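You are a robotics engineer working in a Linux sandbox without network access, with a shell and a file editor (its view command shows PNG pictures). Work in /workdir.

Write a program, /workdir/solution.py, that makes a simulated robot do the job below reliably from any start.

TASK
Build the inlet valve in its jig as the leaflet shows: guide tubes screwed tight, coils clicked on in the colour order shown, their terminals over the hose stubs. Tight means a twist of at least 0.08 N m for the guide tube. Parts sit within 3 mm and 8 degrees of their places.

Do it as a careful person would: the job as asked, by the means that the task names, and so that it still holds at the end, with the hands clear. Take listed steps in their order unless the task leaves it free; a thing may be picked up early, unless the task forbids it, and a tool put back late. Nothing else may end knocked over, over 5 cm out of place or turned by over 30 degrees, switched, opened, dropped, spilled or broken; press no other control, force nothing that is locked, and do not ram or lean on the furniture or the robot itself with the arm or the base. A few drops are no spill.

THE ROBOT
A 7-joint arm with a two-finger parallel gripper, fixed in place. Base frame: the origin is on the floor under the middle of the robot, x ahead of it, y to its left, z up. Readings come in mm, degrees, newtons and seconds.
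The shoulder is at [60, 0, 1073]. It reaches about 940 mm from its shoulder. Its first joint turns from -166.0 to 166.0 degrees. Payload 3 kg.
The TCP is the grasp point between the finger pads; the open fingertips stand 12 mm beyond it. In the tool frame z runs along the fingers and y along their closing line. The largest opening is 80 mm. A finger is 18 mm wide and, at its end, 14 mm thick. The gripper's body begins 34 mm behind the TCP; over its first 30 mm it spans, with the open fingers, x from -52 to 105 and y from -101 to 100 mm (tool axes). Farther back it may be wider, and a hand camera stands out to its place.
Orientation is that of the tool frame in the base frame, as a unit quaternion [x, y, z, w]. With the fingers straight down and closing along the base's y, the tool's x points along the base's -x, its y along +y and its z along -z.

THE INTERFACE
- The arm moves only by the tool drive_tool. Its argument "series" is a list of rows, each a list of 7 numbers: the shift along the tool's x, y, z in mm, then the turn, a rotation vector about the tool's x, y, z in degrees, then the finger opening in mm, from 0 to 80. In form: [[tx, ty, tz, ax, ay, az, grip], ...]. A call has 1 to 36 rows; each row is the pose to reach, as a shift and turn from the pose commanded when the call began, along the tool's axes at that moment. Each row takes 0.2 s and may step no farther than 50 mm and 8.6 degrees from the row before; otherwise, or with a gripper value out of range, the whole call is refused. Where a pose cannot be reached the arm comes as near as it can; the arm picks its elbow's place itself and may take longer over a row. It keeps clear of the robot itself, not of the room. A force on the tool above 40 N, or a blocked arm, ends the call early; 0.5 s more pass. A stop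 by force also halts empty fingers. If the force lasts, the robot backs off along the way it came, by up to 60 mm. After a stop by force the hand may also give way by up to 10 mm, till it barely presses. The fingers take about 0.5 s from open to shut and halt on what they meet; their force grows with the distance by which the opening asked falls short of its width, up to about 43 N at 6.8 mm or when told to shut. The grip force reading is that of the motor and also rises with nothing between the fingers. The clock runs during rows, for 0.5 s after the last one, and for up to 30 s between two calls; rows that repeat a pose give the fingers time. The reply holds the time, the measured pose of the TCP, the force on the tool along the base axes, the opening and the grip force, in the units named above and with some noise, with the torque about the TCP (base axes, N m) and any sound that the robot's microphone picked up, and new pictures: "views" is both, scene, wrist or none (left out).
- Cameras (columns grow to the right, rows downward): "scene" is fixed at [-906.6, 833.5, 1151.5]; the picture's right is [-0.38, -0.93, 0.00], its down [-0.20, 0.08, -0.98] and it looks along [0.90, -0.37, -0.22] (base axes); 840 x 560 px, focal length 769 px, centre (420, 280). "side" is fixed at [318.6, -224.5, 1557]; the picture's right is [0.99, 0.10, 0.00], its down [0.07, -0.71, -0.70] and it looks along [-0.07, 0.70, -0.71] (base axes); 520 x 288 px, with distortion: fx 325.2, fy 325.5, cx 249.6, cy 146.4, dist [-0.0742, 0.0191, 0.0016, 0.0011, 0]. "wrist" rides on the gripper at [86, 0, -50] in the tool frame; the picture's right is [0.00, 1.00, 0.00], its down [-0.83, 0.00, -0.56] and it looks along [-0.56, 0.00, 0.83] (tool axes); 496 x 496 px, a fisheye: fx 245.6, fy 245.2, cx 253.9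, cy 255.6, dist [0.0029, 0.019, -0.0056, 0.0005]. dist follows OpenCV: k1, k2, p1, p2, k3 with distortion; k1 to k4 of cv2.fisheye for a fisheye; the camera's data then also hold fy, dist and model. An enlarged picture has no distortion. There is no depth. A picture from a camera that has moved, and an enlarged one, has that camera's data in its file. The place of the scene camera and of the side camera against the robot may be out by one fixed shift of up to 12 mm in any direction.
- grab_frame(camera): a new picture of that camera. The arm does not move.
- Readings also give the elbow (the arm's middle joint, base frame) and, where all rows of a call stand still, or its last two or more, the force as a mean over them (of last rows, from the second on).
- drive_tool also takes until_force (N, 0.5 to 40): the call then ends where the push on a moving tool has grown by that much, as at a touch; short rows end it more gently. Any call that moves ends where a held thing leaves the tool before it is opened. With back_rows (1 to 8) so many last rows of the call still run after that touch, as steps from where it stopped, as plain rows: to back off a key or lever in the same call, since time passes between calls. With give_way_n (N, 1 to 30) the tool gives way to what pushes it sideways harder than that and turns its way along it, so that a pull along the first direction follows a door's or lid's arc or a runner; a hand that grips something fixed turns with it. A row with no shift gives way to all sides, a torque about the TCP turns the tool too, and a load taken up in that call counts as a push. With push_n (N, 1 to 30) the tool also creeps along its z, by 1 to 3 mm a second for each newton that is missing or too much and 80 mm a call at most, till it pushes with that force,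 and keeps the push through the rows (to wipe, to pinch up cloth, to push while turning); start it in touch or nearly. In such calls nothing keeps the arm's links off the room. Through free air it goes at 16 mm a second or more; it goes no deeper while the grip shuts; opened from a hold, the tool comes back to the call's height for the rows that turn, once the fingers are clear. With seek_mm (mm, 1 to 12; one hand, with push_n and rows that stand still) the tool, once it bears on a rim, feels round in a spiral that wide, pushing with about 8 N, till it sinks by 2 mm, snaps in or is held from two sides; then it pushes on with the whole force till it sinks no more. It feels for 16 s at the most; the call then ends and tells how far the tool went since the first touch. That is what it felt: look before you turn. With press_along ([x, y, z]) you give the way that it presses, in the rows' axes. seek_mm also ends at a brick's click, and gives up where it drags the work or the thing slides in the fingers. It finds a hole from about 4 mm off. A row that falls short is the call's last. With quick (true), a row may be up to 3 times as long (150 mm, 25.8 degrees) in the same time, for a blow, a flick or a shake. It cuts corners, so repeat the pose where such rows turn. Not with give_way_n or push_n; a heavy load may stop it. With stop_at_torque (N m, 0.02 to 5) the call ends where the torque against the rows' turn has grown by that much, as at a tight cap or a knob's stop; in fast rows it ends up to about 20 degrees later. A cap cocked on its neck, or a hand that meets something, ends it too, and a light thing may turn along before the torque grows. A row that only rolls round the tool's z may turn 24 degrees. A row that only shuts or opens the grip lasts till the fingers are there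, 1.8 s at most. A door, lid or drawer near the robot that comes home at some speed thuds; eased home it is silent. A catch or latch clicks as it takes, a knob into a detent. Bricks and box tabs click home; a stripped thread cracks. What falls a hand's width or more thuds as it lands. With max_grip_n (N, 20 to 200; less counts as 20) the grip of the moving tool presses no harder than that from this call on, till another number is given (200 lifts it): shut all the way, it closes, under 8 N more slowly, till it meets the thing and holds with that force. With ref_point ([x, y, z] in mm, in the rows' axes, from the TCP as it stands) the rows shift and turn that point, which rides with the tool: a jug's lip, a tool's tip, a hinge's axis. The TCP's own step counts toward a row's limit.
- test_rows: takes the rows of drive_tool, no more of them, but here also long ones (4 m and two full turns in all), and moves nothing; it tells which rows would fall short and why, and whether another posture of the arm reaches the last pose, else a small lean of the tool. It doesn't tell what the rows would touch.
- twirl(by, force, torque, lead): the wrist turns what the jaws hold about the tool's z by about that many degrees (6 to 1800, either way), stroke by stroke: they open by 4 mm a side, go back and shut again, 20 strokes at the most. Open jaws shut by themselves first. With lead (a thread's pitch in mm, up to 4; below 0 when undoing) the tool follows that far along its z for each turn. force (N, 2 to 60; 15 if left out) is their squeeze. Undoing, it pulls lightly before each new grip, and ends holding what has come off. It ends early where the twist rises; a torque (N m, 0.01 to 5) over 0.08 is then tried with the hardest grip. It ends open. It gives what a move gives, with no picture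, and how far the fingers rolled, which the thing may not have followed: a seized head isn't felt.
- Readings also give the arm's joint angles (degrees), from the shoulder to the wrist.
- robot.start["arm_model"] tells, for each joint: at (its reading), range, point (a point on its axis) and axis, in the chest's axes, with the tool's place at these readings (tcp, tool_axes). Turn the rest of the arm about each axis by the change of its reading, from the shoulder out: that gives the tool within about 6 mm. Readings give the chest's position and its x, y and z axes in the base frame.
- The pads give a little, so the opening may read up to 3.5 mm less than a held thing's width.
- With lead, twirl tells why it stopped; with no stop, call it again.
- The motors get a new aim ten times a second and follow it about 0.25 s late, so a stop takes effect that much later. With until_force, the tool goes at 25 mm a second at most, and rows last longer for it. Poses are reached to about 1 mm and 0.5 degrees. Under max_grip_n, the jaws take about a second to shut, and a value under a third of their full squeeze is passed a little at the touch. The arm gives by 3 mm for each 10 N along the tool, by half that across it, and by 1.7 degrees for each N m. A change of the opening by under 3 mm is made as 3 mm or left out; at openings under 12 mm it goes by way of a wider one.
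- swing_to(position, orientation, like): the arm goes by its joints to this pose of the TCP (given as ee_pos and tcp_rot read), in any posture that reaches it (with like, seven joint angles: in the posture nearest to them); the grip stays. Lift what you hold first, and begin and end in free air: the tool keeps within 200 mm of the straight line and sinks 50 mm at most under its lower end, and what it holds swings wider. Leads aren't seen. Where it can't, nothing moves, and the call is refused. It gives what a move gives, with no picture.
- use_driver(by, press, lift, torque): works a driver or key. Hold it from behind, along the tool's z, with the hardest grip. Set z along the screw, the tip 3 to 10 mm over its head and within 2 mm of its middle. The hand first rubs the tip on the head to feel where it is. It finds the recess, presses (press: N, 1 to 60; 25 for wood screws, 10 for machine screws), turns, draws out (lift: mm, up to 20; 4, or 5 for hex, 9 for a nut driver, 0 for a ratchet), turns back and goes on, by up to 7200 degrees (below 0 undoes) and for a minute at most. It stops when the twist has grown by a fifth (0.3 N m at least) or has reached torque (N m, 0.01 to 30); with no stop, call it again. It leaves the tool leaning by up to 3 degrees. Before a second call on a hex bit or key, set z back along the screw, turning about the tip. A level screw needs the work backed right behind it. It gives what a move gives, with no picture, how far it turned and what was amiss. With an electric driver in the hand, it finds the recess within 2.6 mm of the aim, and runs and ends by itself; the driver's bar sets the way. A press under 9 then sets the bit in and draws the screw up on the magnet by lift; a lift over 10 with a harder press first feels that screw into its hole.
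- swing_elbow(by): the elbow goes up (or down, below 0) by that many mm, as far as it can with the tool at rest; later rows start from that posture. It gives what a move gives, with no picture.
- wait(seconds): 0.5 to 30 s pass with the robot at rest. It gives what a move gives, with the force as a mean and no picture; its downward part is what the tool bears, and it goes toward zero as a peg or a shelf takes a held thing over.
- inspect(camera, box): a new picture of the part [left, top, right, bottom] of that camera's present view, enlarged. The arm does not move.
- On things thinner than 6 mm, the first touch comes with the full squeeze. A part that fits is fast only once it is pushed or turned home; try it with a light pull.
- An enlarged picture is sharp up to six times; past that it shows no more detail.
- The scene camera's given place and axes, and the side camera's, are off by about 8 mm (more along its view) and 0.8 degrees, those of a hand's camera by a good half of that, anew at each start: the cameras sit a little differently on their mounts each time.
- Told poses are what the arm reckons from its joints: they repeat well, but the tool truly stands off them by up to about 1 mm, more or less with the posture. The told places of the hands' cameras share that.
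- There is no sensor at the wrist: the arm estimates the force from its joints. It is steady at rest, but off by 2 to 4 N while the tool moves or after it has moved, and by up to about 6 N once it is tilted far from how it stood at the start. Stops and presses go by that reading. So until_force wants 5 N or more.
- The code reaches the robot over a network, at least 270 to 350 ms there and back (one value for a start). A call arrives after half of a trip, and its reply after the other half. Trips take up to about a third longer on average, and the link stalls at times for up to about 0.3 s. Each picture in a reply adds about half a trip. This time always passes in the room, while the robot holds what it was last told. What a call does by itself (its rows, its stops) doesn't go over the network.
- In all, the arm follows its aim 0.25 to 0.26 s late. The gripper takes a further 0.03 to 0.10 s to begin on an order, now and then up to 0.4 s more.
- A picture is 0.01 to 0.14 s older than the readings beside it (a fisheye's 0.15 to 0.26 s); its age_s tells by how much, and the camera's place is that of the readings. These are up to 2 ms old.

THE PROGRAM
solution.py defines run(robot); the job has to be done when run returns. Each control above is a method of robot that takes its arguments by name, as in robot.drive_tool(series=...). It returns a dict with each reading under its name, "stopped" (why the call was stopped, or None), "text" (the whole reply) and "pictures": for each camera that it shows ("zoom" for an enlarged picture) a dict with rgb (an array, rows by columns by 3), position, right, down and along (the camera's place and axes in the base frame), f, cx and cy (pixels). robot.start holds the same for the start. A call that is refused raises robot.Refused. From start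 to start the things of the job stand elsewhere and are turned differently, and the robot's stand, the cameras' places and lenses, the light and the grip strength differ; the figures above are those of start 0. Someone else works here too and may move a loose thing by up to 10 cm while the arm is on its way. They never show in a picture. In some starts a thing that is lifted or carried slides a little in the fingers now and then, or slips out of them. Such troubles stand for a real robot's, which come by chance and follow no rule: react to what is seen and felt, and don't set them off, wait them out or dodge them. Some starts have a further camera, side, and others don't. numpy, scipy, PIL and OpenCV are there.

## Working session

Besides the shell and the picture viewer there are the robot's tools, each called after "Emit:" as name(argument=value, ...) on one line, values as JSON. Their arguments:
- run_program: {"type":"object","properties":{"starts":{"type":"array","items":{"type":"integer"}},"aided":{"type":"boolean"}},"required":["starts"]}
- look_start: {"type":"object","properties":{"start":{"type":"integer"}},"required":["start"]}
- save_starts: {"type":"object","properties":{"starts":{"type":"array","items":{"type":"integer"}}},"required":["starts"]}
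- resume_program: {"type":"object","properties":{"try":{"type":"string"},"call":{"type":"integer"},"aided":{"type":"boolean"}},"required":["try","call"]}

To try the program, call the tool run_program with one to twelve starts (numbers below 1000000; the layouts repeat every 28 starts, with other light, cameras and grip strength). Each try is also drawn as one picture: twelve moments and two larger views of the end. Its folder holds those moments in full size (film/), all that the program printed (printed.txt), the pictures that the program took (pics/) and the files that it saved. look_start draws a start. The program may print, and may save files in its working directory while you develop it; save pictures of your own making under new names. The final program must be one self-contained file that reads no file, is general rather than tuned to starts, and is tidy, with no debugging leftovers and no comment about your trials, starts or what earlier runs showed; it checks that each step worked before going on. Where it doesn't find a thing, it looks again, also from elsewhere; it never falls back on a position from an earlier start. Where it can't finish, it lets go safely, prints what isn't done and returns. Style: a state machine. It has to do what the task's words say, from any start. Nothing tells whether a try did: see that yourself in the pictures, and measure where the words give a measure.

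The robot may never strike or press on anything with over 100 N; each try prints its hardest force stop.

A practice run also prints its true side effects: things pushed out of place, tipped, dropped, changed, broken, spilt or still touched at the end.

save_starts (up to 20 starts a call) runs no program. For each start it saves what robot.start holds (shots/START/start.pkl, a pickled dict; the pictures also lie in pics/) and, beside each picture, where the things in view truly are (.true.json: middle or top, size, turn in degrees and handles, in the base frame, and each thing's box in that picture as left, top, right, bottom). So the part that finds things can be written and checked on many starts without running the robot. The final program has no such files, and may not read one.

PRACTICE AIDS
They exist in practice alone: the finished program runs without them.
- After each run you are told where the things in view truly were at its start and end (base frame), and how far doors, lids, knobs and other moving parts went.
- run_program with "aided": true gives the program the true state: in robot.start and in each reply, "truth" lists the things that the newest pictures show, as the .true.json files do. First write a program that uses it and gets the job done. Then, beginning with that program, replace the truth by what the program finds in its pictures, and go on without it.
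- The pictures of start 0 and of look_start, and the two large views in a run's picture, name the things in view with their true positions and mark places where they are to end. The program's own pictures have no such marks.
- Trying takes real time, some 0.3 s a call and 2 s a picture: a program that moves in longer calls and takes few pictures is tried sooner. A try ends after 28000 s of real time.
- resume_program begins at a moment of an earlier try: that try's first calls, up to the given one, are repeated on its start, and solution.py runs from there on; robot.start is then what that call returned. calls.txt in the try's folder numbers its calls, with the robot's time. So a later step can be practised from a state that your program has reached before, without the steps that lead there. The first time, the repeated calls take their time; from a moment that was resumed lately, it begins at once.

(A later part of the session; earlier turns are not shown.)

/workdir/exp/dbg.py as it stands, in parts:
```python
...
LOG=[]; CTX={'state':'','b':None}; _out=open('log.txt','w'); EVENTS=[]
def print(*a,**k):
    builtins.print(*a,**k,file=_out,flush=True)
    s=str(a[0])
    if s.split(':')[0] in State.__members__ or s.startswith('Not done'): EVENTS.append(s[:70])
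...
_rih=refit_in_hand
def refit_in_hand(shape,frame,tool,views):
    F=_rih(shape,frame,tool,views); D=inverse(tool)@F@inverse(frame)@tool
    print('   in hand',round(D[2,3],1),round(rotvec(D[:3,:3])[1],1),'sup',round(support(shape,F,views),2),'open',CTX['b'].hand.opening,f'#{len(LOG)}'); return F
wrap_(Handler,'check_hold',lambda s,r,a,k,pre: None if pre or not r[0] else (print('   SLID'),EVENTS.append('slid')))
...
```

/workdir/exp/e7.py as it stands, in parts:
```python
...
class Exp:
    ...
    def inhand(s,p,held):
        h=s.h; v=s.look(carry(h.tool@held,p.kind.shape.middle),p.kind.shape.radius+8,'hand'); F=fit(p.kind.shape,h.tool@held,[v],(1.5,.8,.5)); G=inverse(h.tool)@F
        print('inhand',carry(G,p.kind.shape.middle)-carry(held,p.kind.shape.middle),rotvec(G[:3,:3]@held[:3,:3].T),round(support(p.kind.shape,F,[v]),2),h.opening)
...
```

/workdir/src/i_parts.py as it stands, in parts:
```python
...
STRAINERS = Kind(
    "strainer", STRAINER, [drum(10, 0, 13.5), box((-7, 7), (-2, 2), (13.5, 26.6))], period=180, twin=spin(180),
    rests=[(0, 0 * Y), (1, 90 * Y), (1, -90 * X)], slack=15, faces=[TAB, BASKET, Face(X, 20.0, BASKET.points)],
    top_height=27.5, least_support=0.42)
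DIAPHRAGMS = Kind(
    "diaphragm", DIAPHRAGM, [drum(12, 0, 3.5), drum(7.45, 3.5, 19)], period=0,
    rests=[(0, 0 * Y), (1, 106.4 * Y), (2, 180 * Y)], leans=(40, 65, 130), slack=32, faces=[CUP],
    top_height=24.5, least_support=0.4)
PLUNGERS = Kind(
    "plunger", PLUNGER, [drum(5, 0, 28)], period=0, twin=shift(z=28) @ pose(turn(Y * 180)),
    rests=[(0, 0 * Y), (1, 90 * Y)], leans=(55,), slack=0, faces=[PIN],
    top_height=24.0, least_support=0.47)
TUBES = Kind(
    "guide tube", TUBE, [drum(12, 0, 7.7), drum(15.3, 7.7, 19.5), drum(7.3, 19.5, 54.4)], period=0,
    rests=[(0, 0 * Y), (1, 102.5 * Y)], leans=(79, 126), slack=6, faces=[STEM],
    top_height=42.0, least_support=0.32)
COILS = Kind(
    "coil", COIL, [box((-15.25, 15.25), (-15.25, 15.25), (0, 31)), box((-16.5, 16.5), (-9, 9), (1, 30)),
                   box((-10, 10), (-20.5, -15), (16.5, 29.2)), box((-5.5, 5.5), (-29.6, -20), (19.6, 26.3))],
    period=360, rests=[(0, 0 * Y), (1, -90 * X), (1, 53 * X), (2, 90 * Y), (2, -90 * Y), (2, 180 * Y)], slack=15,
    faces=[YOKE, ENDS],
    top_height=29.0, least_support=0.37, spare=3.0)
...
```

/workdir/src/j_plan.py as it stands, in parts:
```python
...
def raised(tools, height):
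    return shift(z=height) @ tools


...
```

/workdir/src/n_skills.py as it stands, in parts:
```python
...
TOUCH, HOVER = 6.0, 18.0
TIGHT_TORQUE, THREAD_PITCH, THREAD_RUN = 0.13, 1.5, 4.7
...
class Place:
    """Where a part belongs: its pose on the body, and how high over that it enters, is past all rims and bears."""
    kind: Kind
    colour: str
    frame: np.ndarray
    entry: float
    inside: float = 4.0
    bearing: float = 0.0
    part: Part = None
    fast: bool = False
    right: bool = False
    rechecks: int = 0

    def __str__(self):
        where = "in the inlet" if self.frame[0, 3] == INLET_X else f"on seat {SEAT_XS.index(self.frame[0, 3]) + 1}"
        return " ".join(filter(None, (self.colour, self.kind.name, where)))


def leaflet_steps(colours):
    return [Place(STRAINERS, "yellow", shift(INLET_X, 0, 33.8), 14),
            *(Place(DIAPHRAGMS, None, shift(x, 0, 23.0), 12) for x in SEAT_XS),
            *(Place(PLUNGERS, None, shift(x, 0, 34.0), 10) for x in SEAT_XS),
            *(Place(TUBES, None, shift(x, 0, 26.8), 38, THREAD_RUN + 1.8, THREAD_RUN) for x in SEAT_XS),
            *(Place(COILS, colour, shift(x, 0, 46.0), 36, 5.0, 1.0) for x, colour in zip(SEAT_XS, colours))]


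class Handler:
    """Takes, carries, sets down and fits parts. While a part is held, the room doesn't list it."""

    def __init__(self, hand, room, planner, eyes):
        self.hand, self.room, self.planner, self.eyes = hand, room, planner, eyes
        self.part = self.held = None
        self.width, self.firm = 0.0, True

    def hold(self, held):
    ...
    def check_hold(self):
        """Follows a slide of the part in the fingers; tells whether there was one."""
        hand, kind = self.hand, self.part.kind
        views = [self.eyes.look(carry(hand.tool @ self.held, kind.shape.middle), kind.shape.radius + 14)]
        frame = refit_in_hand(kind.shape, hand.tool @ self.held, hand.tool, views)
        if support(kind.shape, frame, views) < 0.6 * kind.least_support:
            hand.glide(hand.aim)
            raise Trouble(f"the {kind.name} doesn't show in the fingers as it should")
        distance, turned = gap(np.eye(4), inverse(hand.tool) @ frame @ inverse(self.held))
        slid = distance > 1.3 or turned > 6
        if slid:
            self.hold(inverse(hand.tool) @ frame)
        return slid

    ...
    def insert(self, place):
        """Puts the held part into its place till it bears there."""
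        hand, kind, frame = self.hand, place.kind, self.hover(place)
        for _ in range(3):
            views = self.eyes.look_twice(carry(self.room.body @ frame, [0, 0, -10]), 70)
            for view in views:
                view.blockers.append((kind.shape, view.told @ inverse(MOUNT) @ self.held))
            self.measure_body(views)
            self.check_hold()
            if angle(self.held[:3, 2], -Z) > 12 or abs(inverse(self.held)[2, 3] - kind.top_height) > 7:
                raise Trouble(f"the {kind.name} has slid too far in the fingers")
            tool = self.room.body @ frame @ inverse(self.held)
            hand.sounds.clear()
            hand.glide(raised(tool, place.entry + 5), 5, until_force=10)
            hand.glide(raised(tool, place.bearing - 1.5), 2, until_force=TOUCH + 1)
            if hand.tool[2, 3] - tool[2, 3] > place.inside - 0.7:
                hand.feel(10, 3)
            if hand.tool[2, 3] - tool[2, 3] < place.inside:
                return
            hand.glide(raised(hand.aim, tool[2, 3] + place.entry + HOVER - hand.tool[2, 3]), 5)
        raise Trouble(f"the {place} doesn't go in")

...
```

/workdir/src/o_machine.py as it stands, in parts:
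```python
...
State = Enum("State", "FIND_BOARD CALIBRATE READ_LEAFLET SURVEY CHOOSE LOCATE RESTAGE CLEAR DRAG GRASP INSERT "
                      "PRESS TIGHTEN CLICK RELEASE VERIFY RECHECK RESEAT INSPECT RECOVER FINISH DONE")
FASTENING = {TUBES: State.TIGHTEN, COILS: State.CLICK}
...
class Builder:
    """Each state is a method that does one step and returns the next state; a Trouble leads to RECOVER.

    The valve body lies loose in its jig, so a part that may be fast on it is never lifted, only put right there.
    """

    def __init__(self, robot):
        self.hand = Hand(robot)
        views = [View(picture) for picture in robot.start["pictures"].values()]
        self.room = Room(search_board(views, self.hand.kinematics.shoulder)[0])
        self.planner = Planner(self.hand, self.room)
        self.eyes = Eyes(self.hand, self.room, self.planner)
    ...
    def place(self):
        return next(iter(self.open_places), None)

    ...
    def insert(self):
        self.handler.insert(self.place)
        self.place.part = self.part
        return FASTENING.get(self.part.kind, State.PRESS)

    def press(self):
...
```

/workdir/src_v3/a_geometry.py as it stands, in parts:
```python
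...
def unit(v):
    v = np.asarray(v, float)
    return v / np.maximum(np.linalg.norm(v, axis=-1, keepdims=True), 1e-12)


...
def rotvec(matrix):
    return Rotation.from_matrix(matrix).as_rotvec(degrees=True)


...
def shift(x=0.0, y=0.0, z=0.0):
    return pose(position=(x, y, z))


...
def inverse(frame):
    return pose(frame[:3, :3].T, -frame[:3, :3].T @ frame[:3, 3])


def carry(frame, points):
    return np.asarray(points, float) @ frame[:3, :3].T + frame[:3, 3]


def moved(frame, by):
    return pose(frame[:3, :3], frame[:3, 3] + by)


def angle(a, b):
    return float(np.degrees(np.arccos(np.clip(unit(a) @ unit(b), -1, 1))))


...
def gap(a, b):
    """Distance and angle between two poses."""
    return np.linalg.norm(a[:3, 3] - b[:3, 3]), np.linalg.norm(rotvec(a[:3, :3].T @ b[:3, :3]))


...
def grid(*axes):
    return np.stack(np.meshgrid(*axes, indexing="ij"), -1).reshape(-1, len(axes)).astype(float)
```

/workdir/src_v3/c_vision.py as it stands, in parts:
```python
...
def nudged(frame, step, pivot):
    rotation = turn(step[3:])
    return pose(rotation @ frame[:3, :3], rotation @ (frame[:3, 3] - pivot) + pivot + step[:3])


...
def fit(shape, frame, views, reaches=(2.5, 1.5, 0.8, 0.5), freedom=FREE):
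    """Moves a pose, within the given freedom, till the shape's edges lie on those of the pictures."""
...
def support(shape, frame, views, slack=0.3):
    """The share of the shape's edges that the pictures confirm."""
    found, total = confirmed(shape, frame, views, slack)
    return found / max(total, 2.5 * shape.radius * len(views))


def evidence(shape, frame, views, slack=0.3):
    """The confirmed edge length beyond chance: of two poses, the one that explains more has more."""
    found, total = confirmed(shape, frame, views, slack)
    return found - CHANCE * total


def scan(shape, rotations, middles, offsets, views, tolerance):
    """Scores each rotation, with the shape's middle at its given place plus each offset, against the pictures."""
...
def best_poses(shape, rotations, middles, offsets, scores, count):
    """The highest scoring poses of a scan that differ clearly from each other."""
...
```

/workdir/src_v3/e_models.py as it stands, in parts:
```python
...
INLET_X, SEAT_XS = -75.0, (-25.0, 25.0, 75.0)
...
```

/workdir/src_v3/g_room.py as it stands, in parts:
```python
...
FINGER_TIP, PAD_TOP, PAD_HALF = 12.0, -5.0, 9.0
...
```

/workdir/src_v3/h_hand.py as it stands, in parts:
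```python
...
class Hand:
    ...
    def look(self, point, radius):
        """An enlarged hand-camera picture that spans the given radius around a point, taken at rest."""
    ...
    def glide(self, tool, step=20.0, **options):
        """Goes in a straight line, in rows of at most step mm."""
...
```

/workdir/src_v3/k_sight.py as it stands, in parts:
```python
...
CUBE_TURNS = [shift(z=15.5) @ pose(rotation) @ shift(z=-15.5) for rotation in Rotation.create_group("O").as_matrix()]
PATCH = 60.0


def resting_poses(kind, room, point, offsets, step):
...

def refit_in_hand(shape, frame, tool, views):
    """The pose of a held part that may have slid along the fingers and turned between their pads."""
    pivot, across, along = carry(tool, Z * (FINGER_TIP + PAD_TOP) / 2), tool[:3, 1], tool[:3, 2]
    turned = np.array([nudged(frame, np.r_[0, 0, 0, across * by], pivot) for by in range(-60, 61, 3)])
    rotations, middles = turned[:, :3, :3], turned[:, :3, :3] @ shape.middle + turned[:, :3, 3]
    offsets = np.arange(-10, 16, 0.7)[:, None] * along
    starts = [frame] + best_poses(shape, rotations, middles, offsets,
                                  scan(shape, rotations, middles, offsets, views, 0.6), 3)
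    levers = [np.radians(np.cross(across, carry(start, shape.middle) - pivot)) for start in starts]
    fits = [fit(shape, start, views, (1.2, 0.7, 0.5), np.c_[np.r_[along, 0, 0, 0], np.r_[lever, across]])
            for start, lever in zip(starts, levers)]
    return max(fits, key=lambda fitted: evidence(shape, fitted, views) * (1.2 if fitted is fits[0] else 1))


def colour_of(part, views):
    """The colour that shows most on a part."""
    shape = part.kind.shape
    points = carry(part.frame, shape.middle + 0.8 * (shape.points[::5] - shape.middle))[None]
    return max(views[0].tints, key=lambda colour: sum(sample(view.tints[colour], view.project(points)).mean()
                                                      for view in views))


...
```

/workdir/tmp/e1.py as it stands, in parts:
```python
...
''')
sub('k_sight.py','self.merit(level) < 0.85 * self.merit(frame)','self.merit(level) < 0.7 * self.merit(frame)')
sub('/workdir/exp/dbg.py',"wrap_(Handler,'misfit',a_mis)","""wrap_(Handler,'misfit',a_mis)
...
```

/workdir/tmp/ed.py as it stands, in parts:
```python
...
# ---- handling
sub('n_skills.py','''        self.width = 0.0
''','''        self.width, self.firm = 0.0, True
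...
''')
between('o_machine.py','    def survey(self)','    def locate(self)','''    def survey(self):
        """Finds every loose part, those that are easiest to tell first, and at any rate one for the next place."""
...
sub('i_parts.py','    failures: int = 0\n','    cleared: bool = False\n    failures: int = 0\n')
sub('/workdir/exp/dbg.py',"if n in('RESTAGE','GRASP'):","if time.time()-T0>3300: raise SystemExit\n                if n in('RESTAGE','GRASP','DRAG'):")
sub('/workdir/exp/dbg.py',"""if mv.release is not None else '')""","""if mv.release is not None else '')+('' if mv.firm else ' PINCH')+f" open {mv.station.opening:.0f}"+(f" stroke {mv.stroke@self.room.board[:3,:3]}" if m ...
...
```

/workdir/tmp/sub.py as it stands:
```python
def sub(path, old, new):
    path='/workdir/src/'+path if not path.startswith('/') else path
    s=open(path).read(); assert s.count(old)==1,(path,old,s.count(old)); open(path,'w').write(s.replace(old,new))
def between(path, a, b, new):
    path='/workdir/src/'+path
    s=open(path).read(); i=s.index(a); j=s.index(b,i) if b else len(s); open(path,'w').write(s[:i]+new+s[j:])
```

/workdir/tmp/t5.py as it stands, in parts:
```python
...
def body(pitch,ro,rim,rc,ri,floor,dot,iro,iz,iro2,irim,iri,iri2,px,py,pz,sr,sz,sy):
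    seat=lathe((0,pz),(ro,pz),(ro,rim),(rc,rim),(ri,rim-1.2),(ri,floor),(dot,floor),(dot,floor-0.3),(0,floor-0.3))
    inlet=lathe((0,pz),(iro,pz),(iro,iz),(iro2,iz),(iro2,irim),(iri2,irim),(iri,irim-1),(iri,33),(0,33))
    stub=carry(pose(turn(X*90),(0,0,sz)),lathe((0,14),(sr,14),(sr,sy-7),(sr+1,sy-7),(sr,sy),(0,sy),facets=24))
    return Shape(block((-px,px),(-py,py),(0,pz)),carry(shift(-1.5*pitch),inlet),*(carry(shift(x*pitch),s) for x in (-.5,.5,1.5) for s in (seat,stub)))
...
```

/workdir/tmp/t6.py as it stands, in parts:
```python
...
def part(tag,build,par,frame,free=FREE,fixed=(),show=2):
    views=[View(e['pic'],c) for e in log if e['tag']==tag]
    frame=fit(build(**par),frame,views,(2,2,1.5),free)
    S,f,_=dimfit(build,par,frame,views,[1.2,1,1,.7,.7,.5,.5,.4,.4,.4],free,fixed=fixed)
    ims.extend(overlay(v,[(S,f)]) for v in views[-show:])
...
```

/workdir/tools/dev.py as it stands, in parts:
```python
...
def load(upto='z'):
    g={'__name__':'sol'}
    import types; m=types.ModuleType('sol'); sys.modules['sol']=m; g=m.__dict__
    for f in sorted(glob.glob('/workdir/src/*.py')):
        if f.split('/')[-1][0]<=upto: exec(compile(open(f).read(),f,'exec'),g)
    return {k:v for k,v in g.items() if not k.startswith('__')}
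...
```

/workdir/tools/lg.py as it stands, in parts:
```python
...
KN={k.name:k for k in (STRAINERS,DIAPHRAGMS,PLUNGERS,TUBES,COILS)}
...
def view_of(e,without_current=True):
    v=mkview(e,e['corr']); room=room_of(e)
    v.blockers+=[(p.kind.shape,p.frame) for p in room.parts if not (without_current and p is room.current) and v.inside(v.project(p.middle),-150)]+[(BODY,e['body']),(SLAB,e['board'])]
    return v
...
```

View /workdir/tmp/a.png

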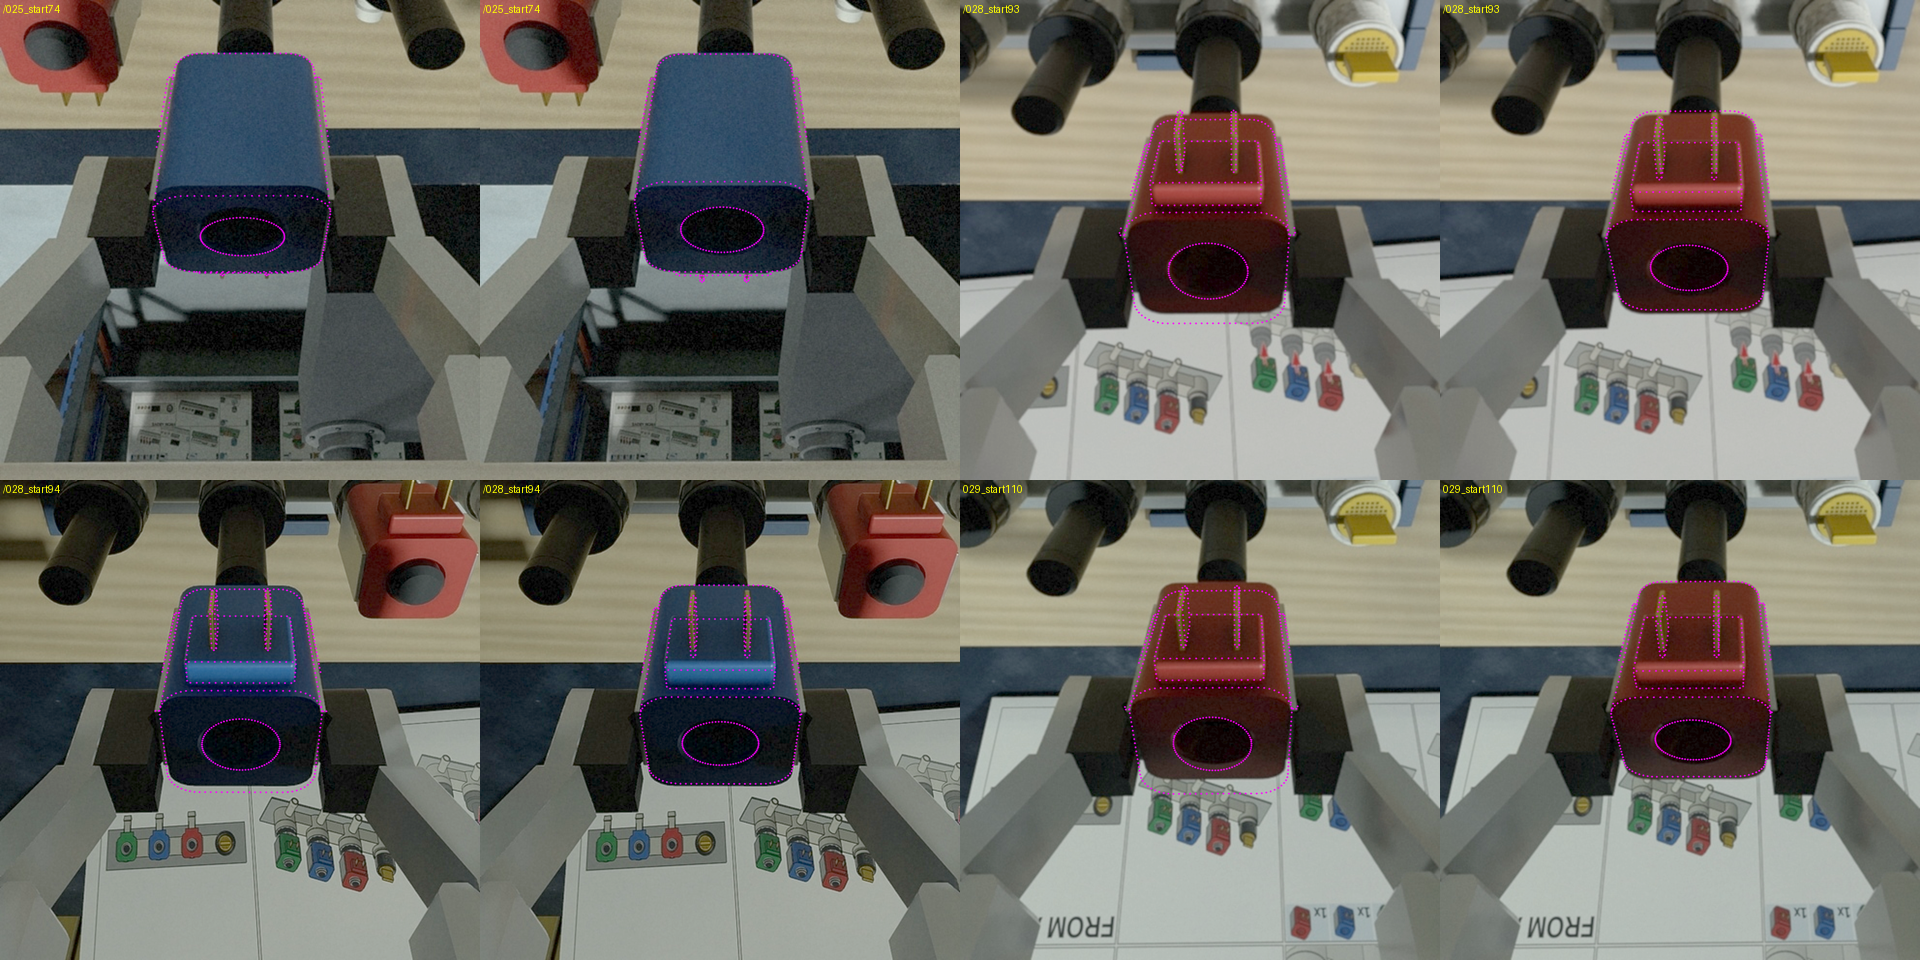

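```bash
cd /workdir && export OMP_NUM_THREADS=1 OPENBLAS_NUM_THREADS=1 && python3 - <<'E'
import sys; sys.path.insert(0,'/workdir/tmp')
from sub import *
between('k_sight.py','def refit_in_hand(','def colour_of(','''def refit_in_hand(shape, frame, tool, view):
    """The pose of a held part that may have slid along the fingers and turned between their pads, and its support.

    The fits may also shift the part along the sight and between the pads, but only to make up for the camera's errors.
    """
    pivot, across, along = carry(tool, Z * (FINGER_TIP + PAD_TOP) / 2), tool[:3, 1], tool[:3, 2]
    shifts = np.c_[along, across, unit(carry(frame, shape.middle) - view.eye)]
    offsets = grid(np.arange(-10, 16, 0.7), [0], [-1.5, 0, 1.5]) @ shifts.T
    sliding = np.r_[shifts, np.zeros((3, 3))]
    rated = []
    for turns, freedom, weight in (([0], sliding, 1.12), (range(-60, 61, 3), np.c_[sliding, np.r_[0, 0, 0, across]], 1)):
        turned = np.array([nudged(frame, np.r_[0, 0, 0, across * by], pivot) for by in turns])
        rotations, middles = turned[:, :3, :3], turned[:, :3, :3] @ shape.middle + turned[:, :3, 3]
        scores = scan(shape, rotations, middles, offsets, [view], 0.6)
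        for start in [frame] + best_poses(shape, rotations, middles, offsets, scores, 3):
            fitted = fit(shape, start, [view], (1.2, 0.7, 0.5), freedom)
            slide, *errors = np.linalg.solve(shifts, carry(fitted @ inverse(frame), pivot) - pivot)
            merit = weight * evidence(shape, fitted, [view]) / (1 + (np.linalg.norm(errors) / 4) ** 4)
            rated.append((merit, moved(fitted, -shifts[:, 1:] @ errors), support(shape, fitted, [view])))
    return max(rated, key=lambda entry: entry[0])[1:]


''')
sub('n_skills.py','''        views = [self.eyes.look(carry(hand.tool @ self.held, kind.shape.middle), kind.shape.radius + 14)]
        frame = refit_in_hand(kind.shape, hand.tool @ self.held, hand.tool, views)
        if support(kind.shape, frame, views) < 0.6 * kind.least_support:
''','''        view = self.eyes.look(carry(hand.tool @ self.held, kind.shape.middle), kind.shape.radius + 14)
        frame, score = refit_in_hand(kind.shape, hand.tool @ self.held, hand.tool, view)
        if score < 0.6 * kind.least_support:
''')
E
cat > tmp/s3.py <<'E'
import sys,glob,re
sys.path.insert(0,'/workdir/tools')
from lg import *
out=pickle.load(open('/workdir/tmp/inhand.pkl','rb'))[int(sys.argv[1])::2]
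R=[]
for d,n,e,s,a,b,c in out:
    kind=KN[e['held'][0]]; shape=kind.shape; T=e['T']; F=T@e['held'][1]; v=view_of(e,False)
    tr=[t for t in (e['truth'] or []) if kind.name in t['name'] and np.linalg.norm(t['centre']-carry(F,kind.shape.middle))<20]
    off=(np.array(tr[0]['centre'])-carry(F,kind.shape.middle))@e['T'][:3,:3] if tr else np.full(3,np.nan)
    A,sc=refit_in_hand(shape,F,T,v)
    D=inverse(T)@A@inverse(F)@T; mid=(carry(A,shape.middle)-carry(F,shape.middle))@T[:3,:3]
    R.append((d,n,kind.name,e['tag'][:6],a,b,c,D[2,3],rotvec(D[:3,:3])[1],sc,mid,off))
pickle.dump(R,open(f'/workdir/tmp/r{sys.argv[1]}.pkl','wb'))
E
(python3 tmp/s3.py 0 & python3 tmp/s3.py 1; wait); cat > tmp/s4.py <<'E'
import pickle,numpy as np
np.set_printoptions(precision=1,suppress=True)
R=sorted(pickle.load(open('/workdir/tmp/r0.pkl','rb'))+pickle.load(open('/workdir/tmp/r1.pkl','rb')),key=lambda r:(r[2],r[3],r[0],r[1]))
for k in sorted({(r[2],r[3]) for r in R}):
    S=[r for r in R if (r[2],r[3])==k]; er=np.array([r[10]-r[11] for r in S])
    print(k,len(S),'sup',np.percentile([r[9] for r in S],[0,10,50]).round(2).tolist(),'err z',np.nanmean(er[:,2]).round(2),np.nanstd(er[:,2]).round(2),'x',np.nanstd(er[:,0]).round(2))
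for r in R:
    if abs(r[5])>4 or abs(r[8])>2 or np.linalg.norm((r[10]-r[11])[[0,2]])>2.2: print(r[0],r[1],r[2],r[3],'old',r[4:7],'new',np.array(r[7:10]),round(r[9],2),'mid',r[10],'true',r[11])
E
python3 tmp/s4.py
```

```text
('coil', 'INSERT') 78 sup [0.57, 0.63, 0.67] err z -0.3 0.62 x 0.82
('coil', 'RECOVE') 3 sup [0.62, 0.62, 0.66] err z -0.84 0.44 x 0.88
('coil', 'RESTAG') 60 sup [0.53, 0.61, 0.69] err z -0.38 0.71 x 0.79
('diaphragm', 'INSERT') 94 sup [0.69, 0.77, 0.83] err z -0.49 0.64 x 0.75
('diaphragm', 'RESTAG') 29 sup [0.57, 0.73, 0.83] err z -0.67 0.82 x 0.92
('guide tube', 'INSERT') 81 sup [0.37, 0.5, 0.58] err z -0.21 0.63 x 0.81
('guide tube', 'RECOVE') 1 sup [0.37, 0.37, 0.37] err z -0.69 0.0 x 0.0
('guide tube', 'RESTAG') 132 sup [0.44, 0.54, 0.69] err z -0.06 1.17 x 1.12
('plunger', 'INSERT') 88 sup [0.6, 0.76, 0.88] err z -0.32 0.62 x 0.76
('plunger', 'RECOVE') 1 sup [0.76, 0.76, 0.76] err z -1.0 0.0 x 0.0
('plunger', 'RESTAG') 41 sup [0.66, 0.78, 0.86] err z -0.13 0.71 x 1.02
('strainer', 'INSERT') 33 sup [0.91, 0.94, 0.97] err z -0.45 0.75 x 0.66
('strainer', 'RESTAG') 9 sup [0.32, 0.52, 0.75] err z -0.47 1.1 x 1.4
/025_start74 185 coil INSERT old (2.1, 4.9, 0.53) new [ 3.1 -0.   0.7] 0.69 mid [ 0.  -0.   3.1] true [-0.5  0.8  2.6]
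/027_start76 393 coil INSERT old (-0.1, -1.6, 0.62) new [-0.3 -2.   0.7] 0.72 mid [-0.3 -0.  -0.1] true [1.1 0.3 0.1]
/028_start93 162 coil INSERT old (3.2, -8.0, 0.49) new [ 4.6 -3.5  0.6] 0.57 mid [-0.6 -0.   5. ] true [-0.3 -0.3  4.2]
/028_start94 174 coil INSERT old (4.2, -5.3, 0.56) new [ 5.2 -3.4  0.7] 0.67 mid [-0.6 -0.   5.6] true [1.2 0.3 5.9]
029_start110 172 coil INSERT old (2.1, -9.1, 0.43) new [ 3.5 -4.   0.6] 0.61 mid [-0.7 -0.   3.9] true [-0.8 -0.2  3.5]
029_start110 175 coil INSERT old (2.6, 1.2, 0.45) new [3.6 3.6 0.6] 0.63 mid [ 0.8 -0.   3.2] true [0.5 0.3 3.9]
029_start110 178 coil INSERT old (0.1, 0.4, 0.47) new [0.4 2.3 0.7] 0.68 mid [ 0.6 -0.   0.2] true [ 0.4 -0.2  0.6]
/025_start61 182 coil RESTAG old (0.4, -2.4, 0.67) new [ 0.3 -2.4  0.7] 0.74 mid [-0.4 -0.  -0.3] true [-0.7 -1.2  1.3]
/026_start70 219 coil RESTAG old (-0.2, -0.1, 0.59) new [-0.2 -0.   0.7] 0.71 mid [-0.  -0.  -0.2] true [2.3 0.8 0. ]
/026_start70 245 coil RESTAG old (0.7, 5.4, 0.64) new [0.  0.  0.7] 0.72 mid [ 0. -0.  0.] true [-0.3 -1.6 -0.1]
/027_start76 381 coil RESTAG old (0.5, 0.2, 0.5) new [ 0.  -0.   0.7] 0.7 mid [ 0. -0.  0.] true [-2.4  0.4  1. ]
/027_start81 396 coil RESTAG old (0.3, -3.1, 0.69) new [ 0.2 -3.2  0.8] 0.76 mid [-1.1  0.  -0.2] true [-1.4 -0.6  0.3]
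/028_start96 197 coil RESTAG old (-0.2, -11.2, 0.66) new [-0.1  0.   0.8] 0.8 mid [-0.  -0.  -0.1] true [-0.3 -0.5  0.9]
/028_start96 198 coil RESTAG old (0.0, -0.3, 0.65) new [0.3 6.3 0.8] 0.77 mid [ 1.4 -0.   1.8] true [ 1.7 -0.5  4.2]
/025_start64 94 diaphragm INSERT old (-0.2, -1.1, 0.77) new [-0.3  0.   0.9] 0.85 mid [ 0.  -0.  -0.3] true [-1.8 -0.5  1.4]
/027_start81 124 diaphragm INSERT old (-0.1, 2.0, 0.77) new [-0.2  2.3  0.8] 0.83 mid [ 0.5 -0.  -0.2] true [1.2 0.1 0.3]
/027_start76 138 diaphragm RESTAG old (0.1, -0.1, 0.78) new [ 0.1 -0.   0.8] 0.8 mid [-0.   0.   0.1] true [-2.3  0.9  0.5]
/027_start78 145 diaphragm RESTAG old (-1.3, 2.1, 0.79) new [-1.3  2.1  0.8] 0.79 mid [ 0.3  0.  -1. ] true [-0.5 -0.8 -0.4]
/027_start81 129 diaphragm RESTAG old (-1.6, 1.1, 0.75) new [-1.7  1.5  0.8] 0.76 mid [ 0.2 -0.  -1.4] true [-2.5 -0.2  1.5]
/024_start56 153 guide tube INSERT old (-0.0, 0.2, 0.42) new [ 0.7 -4.5  0.5] 0.52 mid [-1.  -0.   0.6] true [-0.8  0.2  0.3]
/025_start64 159 guide tube INSERT old (-0.2, 0.4, 0.46) new [ 0.1 -3.2  0.6] 0.56 mid [-0.7 -0.   0. ] true [-1.5 -0.8  1. ]
/024_start59 156 guide tube RESTAG old (5.2, 30.0, 0.46) new [ 6.3 32.2  0.7] 0.69 mid [ 6.3 -0.   5.8] true [3.  0.5 8.1]
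/024_start59 157 guide tube RESTAG old (0.7, 0.6, 0.53) new [0.9 0.7 0.6] 0.62 mid [0.2 0.  0.9] true [-3.1  1.   4.4]
/024_start60 172 guide tube RESTAG old (0.4, 8.4, 0.4) new [0.5 7.9 0.5] 0.52 mid [0.8 0.  1.3] true [-0.   0.9  0.4]
/024_start60 202 guide tube RESTAG old (1.5, 16.0, 0.4) new [ 1.8 14.4  0.6] 0.61 mid [ 1.7 -0.   3.2] true [-0.6  0.2  2.6]
/025_start63 151 guide tube RESTAG old (-0.3, 0.1, 0.53) new [1.1 6.2 0.7] 0.65 mid [0.6 0.  0.3] true [-0.2  0.7 -0.5]
/025_start74 147 guide tube RESTAG old (-0.0, 8.7, 0.67) new [-0.1  8.8  0.7] 0.7 mid [1.6 0.  1.5] true [0.  0.5 0.2]
/025_start74 164 guide tube RESTAG old (-0.8, 3.8, 0.65) new [-1.1  4.6  0.7] 0.7 mid [ 0.9 -0.   1. ] true [1.2 0.1 0.2]
/027_start78 221 guide tube RESTAG old (-1.8, -2.6, 0.63) new [-1.8 -3.1  0.7] 0.7 mid [-0.5 -0.  -2.6] true [-4.4 -1.1 -1. ]
/027_start78 259 guide tube RESTAG old (0.3, 4.3, 0.78) new [0.3 4.3 0.8] 0.78 mid [ 0.8 -0.   1.3] true [ 0.1 -0.1  2.9]
/027_start80 356 guide tube RESTAG old (0.1, 1.5, 0.5) new [-0.6  2.4  0.7] 0.68 mid [ 0.4  0.  -0.8] true [-0.  -0.5 -0. ]
/027_start81 373 guide tube RESTAG old (6.0, 32.4, 0.66) new [ 6.4 33.3  0.7] 0.66 mid [ 7.8 -0.  12.2] true [ 5.4  0.1 15.7]
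/027_start81 374 guide tube RESTAG old (-0.1, -0.1, 0.66) new [ 0.1 -0.   0.7] 0.7 mid [ 0.  -0.   0.1] true [-2.4  0.   4.2]
/028_start93 148 guide tube RESTAG old (0.3, -1.8, 0.46) new [ 0.4 -2.   0.6] 0.6 mid [-0.6  0.   0.7] true [ 1.2  1.  -0.8]
/028_start94 152 guide tube RESTAG old (-6.7, 15.0, 0.5) new [-1.   1.2  0.8] 0.76 mid [ 0.2  0.  -0.8] true [-1.9  1.2  0.1]
/028_start94 153 guide tube RESTAG old (-0.0, 0.0, 0.56) new [-0.2  0.   0.6] 0.56 mid [-0.  -0.  -0.2] true [-4.7  0.5  4.2]
/029_start97 119 guide tube RESTAG old (1.1, 3.6, 0.73) new [0.9 4.1 0.8] 0.76 mid [0.7 0.  1.6] true [-0.4  0.1  1.3]
/029_start99 113 guide tube RESTAG old (-0.8, 1.0, 0.55) new [-0.8  2.6  0.8] 0.75 mid [ 0.4 -0.  -0.5] true [-1.7  0.9 -1.8]
029_start110 144 guide tube RESTAG old (1.6, -10.6, 0.48) new [  1.3 -10.    0.6] 0.57 mid [-3.2 -0.   3.2] true [0.9 0.7 0.3]
029_start110 145 guide tube RESTAG old (1.2, 10.9, 0.53) new [1.  9.9 0.6] 0.56 mid [ 3.5 -0.  -0.9] true [ 5.7  0.2 -2.2]
029_start110 146 guide tube RESTAG old (0.7, 1.1, 0.55) new [0.4 0.  0.6] 0.57 mid [ 0.  -0.   0.4] true [ 2.   0.2 -1.5]
/022_start86 56 plunger INSERT old (0.1, -3.7, 0.89) new [ 0.1 -3.6  0.9] 0.9 mid [-0.4  0.   0. ] true [0.3 0.4 1.3]
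/028_start94 119 plunger INSERT old (-0.7, -1.0, 0.82) new [-0.8 -0.   0.9] 0.93 mid [-0.   0.  -0.8] true [-1.4  0.8  1. ]
/024_start59 101 plunger RESTAG old (0.9, 13.5, 0.73) new [-0.9 -0.   0.8] 0.79 mid [-0.  -0.  -0.9] true [-0.9 -0.5 -0.5]
/024_start59 102 plunger RESTAG old (-0.0, -0.1, 0.67) new [-0.  -0.   0.7] 0.66 mid [ 0.  0. -0.] true [-3.4 -0.6 -1.2]
/024_start60 118 plunger RESTAG old (0.1, 4.0, 0.67) new [0.2 3.8 0.8] 0.84 mid [ 0.7 -0.   0.3] true [-0.5 -0.7 -1.2]
/026_start69 172 plunger RESTAG old (2.0, 18.1, 0.69) new [0.  0.  0.9] 0.93 mid [-0.  0.  0.] true [-0.4 -0.6  1.1]
/026_start69 173 plunger RESTAG old (0.1, -0.5, 0.78) new [ -1.  -17.6   0.9] 0.89 mid [-3.8  0.  -1.6] true [-3.2 -0.3 -1.6]
/027_start83 138 plunger RESTAG old (-0.2, 0.7, 0.92) new [0.8 9.3 0.8] 0.81 mid [1.7 0.  1.1] true [-0.   0.6  0.5]
/028_start96 121 plunger RESTAG old (-0.7, 1.8, 0.88) new [-0.7  1.6  0.9] 0.89 mid [ 0.2 -0.  -0.7] true [-1.5 -0.3  0.8]
/028_start94 67 strainer INSERT old (-0.3, -0.6, 0.95) new [-0.3 -0.   1. ] 0.98 mid [ 0.   0.  -0.3] true [-0.6  0.7  1.8]
/027_start76 98 strainer RESTAG old (0.1, -2.5, 0.64) new [-4.5 10.7  0.7] 0.75 mid [ 2.9 -0.  -3.5] true [-2.   0.5 -1.1]
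```

```bash
cd /workdir && export OMP_NUM_THREADS=1 OPENBLAS_NUM_THREADS=1 && python3 - <<'E'
import sys; sys.path.insert(0,'/workdir/tmp')
from sub import *
between('k_sight.py','def refit_in_hand(','def colour_of(','''def refit_in_hand(shape, frame, tool, view):
    """The pose of a held part that may have slid along the fingers or clearly turned between them, and its support.

    The fits may also shift the part along the sight and between the pads, but only to make up for the camera's errors.
    """
    pivot, across, along = carry(tool, Z * (FINGER_TIP + PAD_TOP) / 2), tool[:3, 1], tool[:3, 2]
    shifts = np.c_[along, across, unit(carry(frame, shape.middle) - view.eye)]
    offsets = grid(np.arange(-10, 16, 0.7), [0], [-1.5, 0, 1.5]) @ shifts.T
    straight = np.r_[shifts, np.zeros((3, 3))]
    turning = np.c_[straight, np.r_[0, 0, 0, across]]
    rated = []
    for freedom, turns in ((straight, [0]), (turning, range(-60, 61, 3))):
        turned = np.array([nudged(frame, np.r_[0, 0, 0, across * by], pivot) for by in turns])
        rotations, middles = turned[:, :3, :3], turned[:, :3, :3] @ shape.middle + turned[:, :3, 3]
        scores = scan(shape, rotations, middles, offsets, [view], 0.6)
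        for start in [frame] + best_poses(shape, rotations, middles, offsets, scores, 3):
            fitted = fit(shape, start, [view], (1.2, 0.7, 0.5), freedom)
            errors = np.linalg.solve(shifts, carry(fitted @ inverse(frame), pivot) - pivot)[1:]
            prior = 1 if freedom is straight else 0.87 * (gap(fitted, frame)[1] > CLEAR_TURN)
            merit = prior * evidence(shape, fitted, [view]) / (1 + (np.linalg.norm(errors) / 4) ** 4)
            rated.append((merit, moved(fitted, -shifts[:, 1:] @ errors), support(shape, fitted, [view])))
    return max(rated, key=lambda entry: entry[0])[1:]


''')
sub('k_sight.py','PATCH = 60.0\n','PATCH = 60.0\nCLEAR_TURN = 6.0\n')
sub('n_skills.py','slid = distance > 1.3 or turned > 6','slid = distance > 1.3 or turned > CLEAR_TURN')
sub('n_skills.py','if score < 0.6 * kind.least_support:\n            hand.glide','if score < 0.75 * kind.least_support:\n            hand.glide')
sub('n_skills.py','angle(self.held[:3, 2], -Z) > 12 or','angle(self.held[:3, 2], -Z) > CLEAR_TURN or')
sub('n_skills.py','''    """Where a part belongs: its pose on the body, and how high over that it enters, is past all rims and bears."""
    kind: Kind
    colour: str
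    frame: np.ndarray
    entry: float
    inside: float = 4.0
''','''    """Where a part belongs: its pose on the body.

    The heights over that pose are those at which it enters, can begin to jam, is past all rims and bears.
    """
    kind: Kind
    colour: str
    frame: np.ndarray
    entry: float
    guided: float
    inside: float = 4.0
''')
between('n_skills.py','def leaflet_steps(','class Handler','''def leaflet_steps(colours):
    return [Place(STRAINERS, "yellow", shift(INLET_X, 0, 33.8), 14, 10),
            *(Place(DIAPHRAGMS, None, shift(x, 0, 23.0), 12, 4) for x in SEAT_XS),
            *(Place(PLUNGERS, None, shift(x, 0, 34.0), 10, 5) for x in SEAT_XS),
            *(Place(TUBES, None, shift(x, 0, 26.8), 38, 6.5, 6.5, THREAD_RUN) for x in SEAT_XS),
            *(Place(COILS, colour, shift(x, 0, 46.0), 36, 30, 5.0, 1.0) for x, colour in zip(SEAT_XS, colours))]


''')
sub('n_skills.py','''        """Puts the held part into its place till it bears there."""
''','''        """Puts the held part into its place; tells whether it bears there, and hasn't jammed on the way in."""
''')
sub('n_skills.py','''            if hand.tool[2, 3] - tool[2, 3] < place.inside:
                return
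            hand.glide(raised(hand.aim, tool[2, 3] + place.entry + HOVER - hand.tool[2, 3]), 5)
''','''            height = hand.tool[2, 3] - tool[2, 3]
            if height < place.guided:
                return height < place.inside
            hand.glide(raised(hand.aim, place.entry + HOVER - height), 5)
''')
sub('o_machine.py','''        self.handler.insert(self.place)
        self.place.part = self.part
        return FASTENING.get(self.part.kind, State.PRESS)
''','''        """Puts the part in; if it jams, it is let go, to slide home by itself."""
        bears = self.handler.insert(self.place)
        self.place.part = self.part
        return FASTENING.get(self.part.kind, State.PRESS) if bears else State.RELEASE
''')
sub('o_machine.py','so a part that may be fast on it is never lifted, only put right there.','so a part that may be fast or jammed on it is never lifted.')
sub('/workdir/exp/dbg.py','''def refit_in_hand(shape,frame,tool,views):
    F=_rih(shape,frame,tool,views);''','''def refit_in_hand(shape,frame,tool,view):
    F,sc=_rih(shape,frame,tool,view);''')
sub('/workdir/exp/dbg.py','''round(support(shape,F,views),2),'open',CTX['b'].hand.opening,f'#{len(LOG)}'); return F''','''round(sc,2),'open',CTX['b'].hand.opening,f'#{len(LOG)}'); return F,sc''')
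E
(python3 tmp/s3.py 0 & python3 tmp/s3.py 1; wait); python3 tmp/s4.py | grep -v "new \[[- ]*[0-9.]* *-*0\. " 
```

```text
('coil', 'INSERT') 78 sup [0.46, 0.61, 0.66] err z -0.33 0.61 x 0.8
('coil', 'RECOVE') 3 sup [0.62, 0.62, 0.66] err z -0.84 0.44 x 0.88
('coil', 'RESTAG') 60 sup [0.52, 0.61, 0.67] err z -0.37 0.72 x 0.8
('diaphragm', 'INSERT') 94 sup [0.69, 0.77, 0.82] err z -0.48 0.64 x 0.75
('diaphragm', 'RESTAG') 29 sup [0.57, 0.71, 0.83] err z -0.66 0.82 x 0.9
('guide tube', 'INSERT') 81 sup [0.37, 0.5, 0.58] err z -0.22 0.64 x 0.82
('guide tube', 'RECOVE') 1 sup [0.37, 0.37, 0.37] err z -0.69 0.0 x 0.0
('guide tube', 'RESTAG') 132 sup [0.43, 0.51, 0.61] err z -0.23 1.27 x 1.17
('plunger', 'INSERT') 88 sup [0.6, 0.75, 0.88] err z -0.32 0.62 x 0.76
('plunger', 'RECOVE') 1 sup [0.76, 0.76, 0.76] err z -1.0 0.0 x 0.0
('plunger', 'RESTAG') 41 sup [0.63, 0.76, 0.86] err z -0.15 0.69 x 1.01
('strainer', 'INSERT') 33 sup [0.91, 0.94, 0.97] err z -0.45 0.75 x 0.66
('strainer', 'RESTAG') 9 sup [0.32, 0.48, 0.75] err z -0.46 1.11 x 1.43
/028_start93 162 coil INSERT old (3.2, -8.0, 0.49) new [ 3.7 -6.1  0.5] 0.46 mid [-1.1 -0.   4.4] true [-0.3 -0.3  4.2]
/028_start96 198 coil RESTAG old (0.0, -0.3, 0.65) new [0.3 6.3 0.8] 0.77 mid [ 1.4 -0.   1.8] true [ 1.7 -0.5  4.2]
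/024_start59 156 guide tube RESTAG old (5.2, 30.0, 0.46) new [ 6.3 32.2  0.7] 0.69 mid [ 6.3 -0.   5.8] true [3.  0.5 8.1]
/024_start60 172 guide tube RESTAG old (0.4, 8.4, 0.4) new [0.5 7.9 0.5] 0.52 mid [0.8 0.  1.3] true [-0.   0.9  0.4]
/024_start60 202 guide tube RESTAG old (1.5, 16.0, 0.4) new [ 1.8 14.4  0.6] 0.61 mid [ 1.7 -0.   3.2] true [-0.6  0.2  2.6]
/025_start63 151 guide tube RESTAG old (-0.3, 0.1, 0.53) new [1.1 6.2 0.7] 0.65 mid [0.6 0.  0.3] true [-0.2  0.7 -0.5]
/025_start74 147 guide tube RESTAG old (-0.0, 8.7, 0.67) new [-0.1  8.8  0.7] 0.7 mid [1.6 0.  1.5] true [0.  0.5 0.2]
/025_start74 164 guide tube RESTAG old (-0.8, 3.8, 0.65) new [-7.9 12.4  0.5] 0.48 mid [ 2.7 -0.  -2.3] true [1.2 0.1 0.2]
/027_start78 207 guide tube RESTAG old (-0.5, 0.9, 0.69) new [-5.   7.5  0.5] 0.52 mid [ 1.4  0.  -2.9] true [-1.2 -0.8 -0.4]
/027_start80 361 guide tube RESTAG old (-1.0, 1.1, 0.64) new [-5.7  8.2  0.5] 0.49 mid [ 1.7 -0.  -3.4] true [-0.9 -1.  -1.8]
/027_start81 373 guide tube RESTAG old (6.0, 32.4, 0.66) new [ 6.4 33.3  0.7] 0.66 mid [ 7.8 -0.  12.2] true [ 5.4  0.1 15.7]
/028_start94 152 guide tube RESTAG old (-6.7, 15.0, 0.5) new [-6.6 15.   0.5] 0.51 mid [ 2.9  0.  -4.2] true [-1.9  1.2  0.1]
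029_start110 144 guide tube RESTAG old (1.6, -10.6, 0.48) new [  1.3 -10.    0.6] 0.57 mid [-3.2 -0.   3.2] true [0.9 0.7 0.3]
029_start110 145 guide tube RESTAG old (1.2, 10.9, 0.53) new [1.  9.9 0.6] 0.56 mid [ 3.5 -0.  -0.9] true [ 5.7  0.2 -2.2]
/026_start69 173 plunger RESTAG old (0.1, -0.5, 0.78) new [ -1.  -17.6   0.9] 0.89 mid [-3.8  0.  -1.6] true [-3.2 -0.3 -1.6]
/027_start83 138 plunger RESTAG old (-0.2, 0.7, 0.92) new [0.8 9.3 0.8] 0.81 mid [1.7 0.  1.1] true [-0.   0.6  0.5]
/027_start76 98 strainer RESTAG old (0.1, -2.5, 0.64) new [-4.5 10.7  0.7] 0.75 mid [ 2.9 -0.  -3.5] true [-2.   0.5 -1.1]
```

```bash
cd /workdir && export OMP_NUM_THREADS=1 OPENBLAS_NUM_THREADS=1 && python3 - <<'E'
import sys; sys.path.insert(0,'/workdir/tmp')
from sub import *
between('k_sight.py','def refit_in_hand(','def colour_of(','''def refit_in_hand(shape, frame, tool, view):
    """The pose of a held part that may have slid along the fingers or clearly turned between them, and its support.

    The fits may also shift the part along the sight and between the pads, but only to make up for the camera's errors.
    """
    pivot, across, along = carry(tool, Z * (FINGER_TIP + PAD_TOP) / 2), tool[:3, 1], tool[:3, 2]
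    shifts = np.c_[along, across, unit(carry(frame, shape.middle) - view.eye)]
    offsets = grid(np.arange(-10, 16, 0.7), [0], [-1.5, 0, 1.5]) @ shifts.T
    straight = np.r_[shifts, np.zeros((3, 3))]
    turning = np.c_[straight, np.r_[0, 0, 0, across]]
    rated = []
    for freedom, turns, prior in ((straight, [0], 1.0), (turning, range(-60, 61, 3), 0.87)):
        turned = np.array([nudged(frame, np.r_[0, 0, 0, across * by], pivot) for by in turns])
        rotations, middles = turned[:, :3, :3], turned[:, :3, :3] @ shape.middle + turned[:, :3, 3]
        scores = scan(shape, rotations, middles, offsets, [view], 0.6)
        for start in [frame] + best_poses(shape, rotations, middles, offsets, scores, 3):
            fitted = fit(shape, start, [view], (1.2, 0.7, 0.5), freedom)
            slide, *errors = np.linalg.solve(shifts, carry(fitted @ inverse(frame), pivot) - pivot)
            merit = prior * evidence(shape, fitted, [view]) / (1 + (np.linalg.norm(errors) / 4) ** 4)
            clearly_turned = gap(fitted, frame)[1] > CLEAR_TURN
            found = moved(fitted, -shifts[:, 1:] @ errors) if clearly_turned else moved(frame, slide * along)
            rated.append((merit, found, support(shape, fitted, [view])))
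    return max(rated, key=lambda entry: entry[0])[1:]


''')
E
(python3 tmp/s3.py 0 & python3 tmp/s3.py 1; wait); python3 tmp/s4.py | grep -v "new \[[- ]*[0-9.]* *-*0\. " 
```

```text
('coil', 'INSERT') 78 sup [0.57, 0.63, 0.67] err z -0.33 0.61 x 0.8
('coil', 'RECOVE') 3 sup [0.62, 0.62, 0.66] err z -0.84 0.44 x 0.88
('coil', 'RESTAG') 60 sup [0.53, 0.61, 0.69] err z -0.37 0.7 x 0.8
('diaphragm', 'INSERT') 94 sup [0.69, 0.77, 0.82] err z -0.48 0.64 x 0.75
('diaphragm', 'RESTAG') 29 sup [0.57, 0.73, 0.83] err z -0.69 0.85 x 0.9
('guide tube', 'INSERT') 81 sup [0.37, 0.5, 0.58] err z -0.22 0.63 x 0.82
('guide tube', 'RECOVE') 1 sup [0.37, 0.37, 0.37] err z -0.69 0.0 x 0.0
('guide tube', 'RESTAG') 132 sup [0.43, 0.54, 0.69] err z -0.2 1.17 x 1.1
('plunger', 'INSERT') 88 sup [0.6, 0.76, 0.88] err z -0.32 0.62 x 0.76
('plunger', 'RECOVE') 1 sup [0.76, 0.76, 0.76] err z -1.0 0.0 x 0.0
('plunger', 'RESTAG') 41 sup [0.66, 0.78, 0.86] err z -0.13 0.7 x 1.01
('strainer', 'INSERT') 33 sup [0.91, 0.94, 0.97] err z -0.45 0.75 x 0.66
('strainer', 'RESTAG') 9 sup [0.32, 0.48, 0.75] err z -0.46 1.11 x 1.43
/028_start96 198 coil RESTAG old (0.0, -0.3, 0.65) new [0.3 6.3 0.8] 0.77 mid [ 1.4 -0.   1.8] true [ 1.7 -0.5  4.2]
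/024_start59 156 guide tube RESTAG old (5.2, 30.0, 0.46) new [ 6.3 32.2  0.7] 0.69 mid [ 6.3 -0.   5.8] true [3.  0.5 8.1]
/024_start60 172 guide tube RESTAG old (0.4, 8.4, 0.4) new [0.5 7.9 0.5] 0.52 mid [0.8 0.  1.3] true [-0.   0.9  0.4]
/024_start60 202 guide tube RESTAG old (1.5, 16.0, 0.4) new [ 1.8 14.4  0.6] 0.61 mid [ 1.7 -0.   3.2] true [-0.6  0.2  2.6]
/025_start63 151 guide tube RESTAG old (-0.3, 0.1, 0.53) new [1.1 6.2 0.7] 0.65 mid [0.6 0.  0.3] true [-0.2  0.7 -0.5]
/025_start74 147 guide tube RESTAG old (-0.0, 8.7, 0.67) new [-0.1  8.8  0.7] 0.7 mid [1.6 0.  1.5] true [0.  0.5 0.2]
/027_start81 373 guide tube RESTAG old (6.0, 32.4, 0.66) new [ 6.4 33.3  0.7] 0.66 mid [ 7.8 -0.  12.2] true [ 5.4  0.1 15.7]
029_start110 144 guide tube RESTAG old (1.6, -10.6, 0.48) new [  1.3 -10.    0.6] 0.57 mid [-3.2 -0.   3.2] true [0.9 0.7 0.3]
029_start110 145 guide tube RESTAG old (1.2, 10.9, 0.53) new [1.  9.9 0.6] 0.56 mid [ 3.5 -0.  -0.9] true [ 5.7  0.2 -2.2]
/026_start69 173 plunger RESTAG old (0.1, -0.5, 0.78) new [ -1.  -17.6   0.9] 0.89 mid [-3.8  0.  -1.6] true [-3.2 -0.3 -1.6]
/027_start83 138 plunger RESTAG old (-0.2, 0.7, 0.92) new [0.8 9.3 0.8] 0.81 mid [1.7 0.  1.1] true [-0.   0.6  0.5]
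/027_start76 98 strainer RESTAG old (0.1, -2.5, 0.64) new [-4.5 10.7  0.7] 0.75 mid [ 2.9 -0.  -3.5] true [-2.   0.5 -1.1]
```

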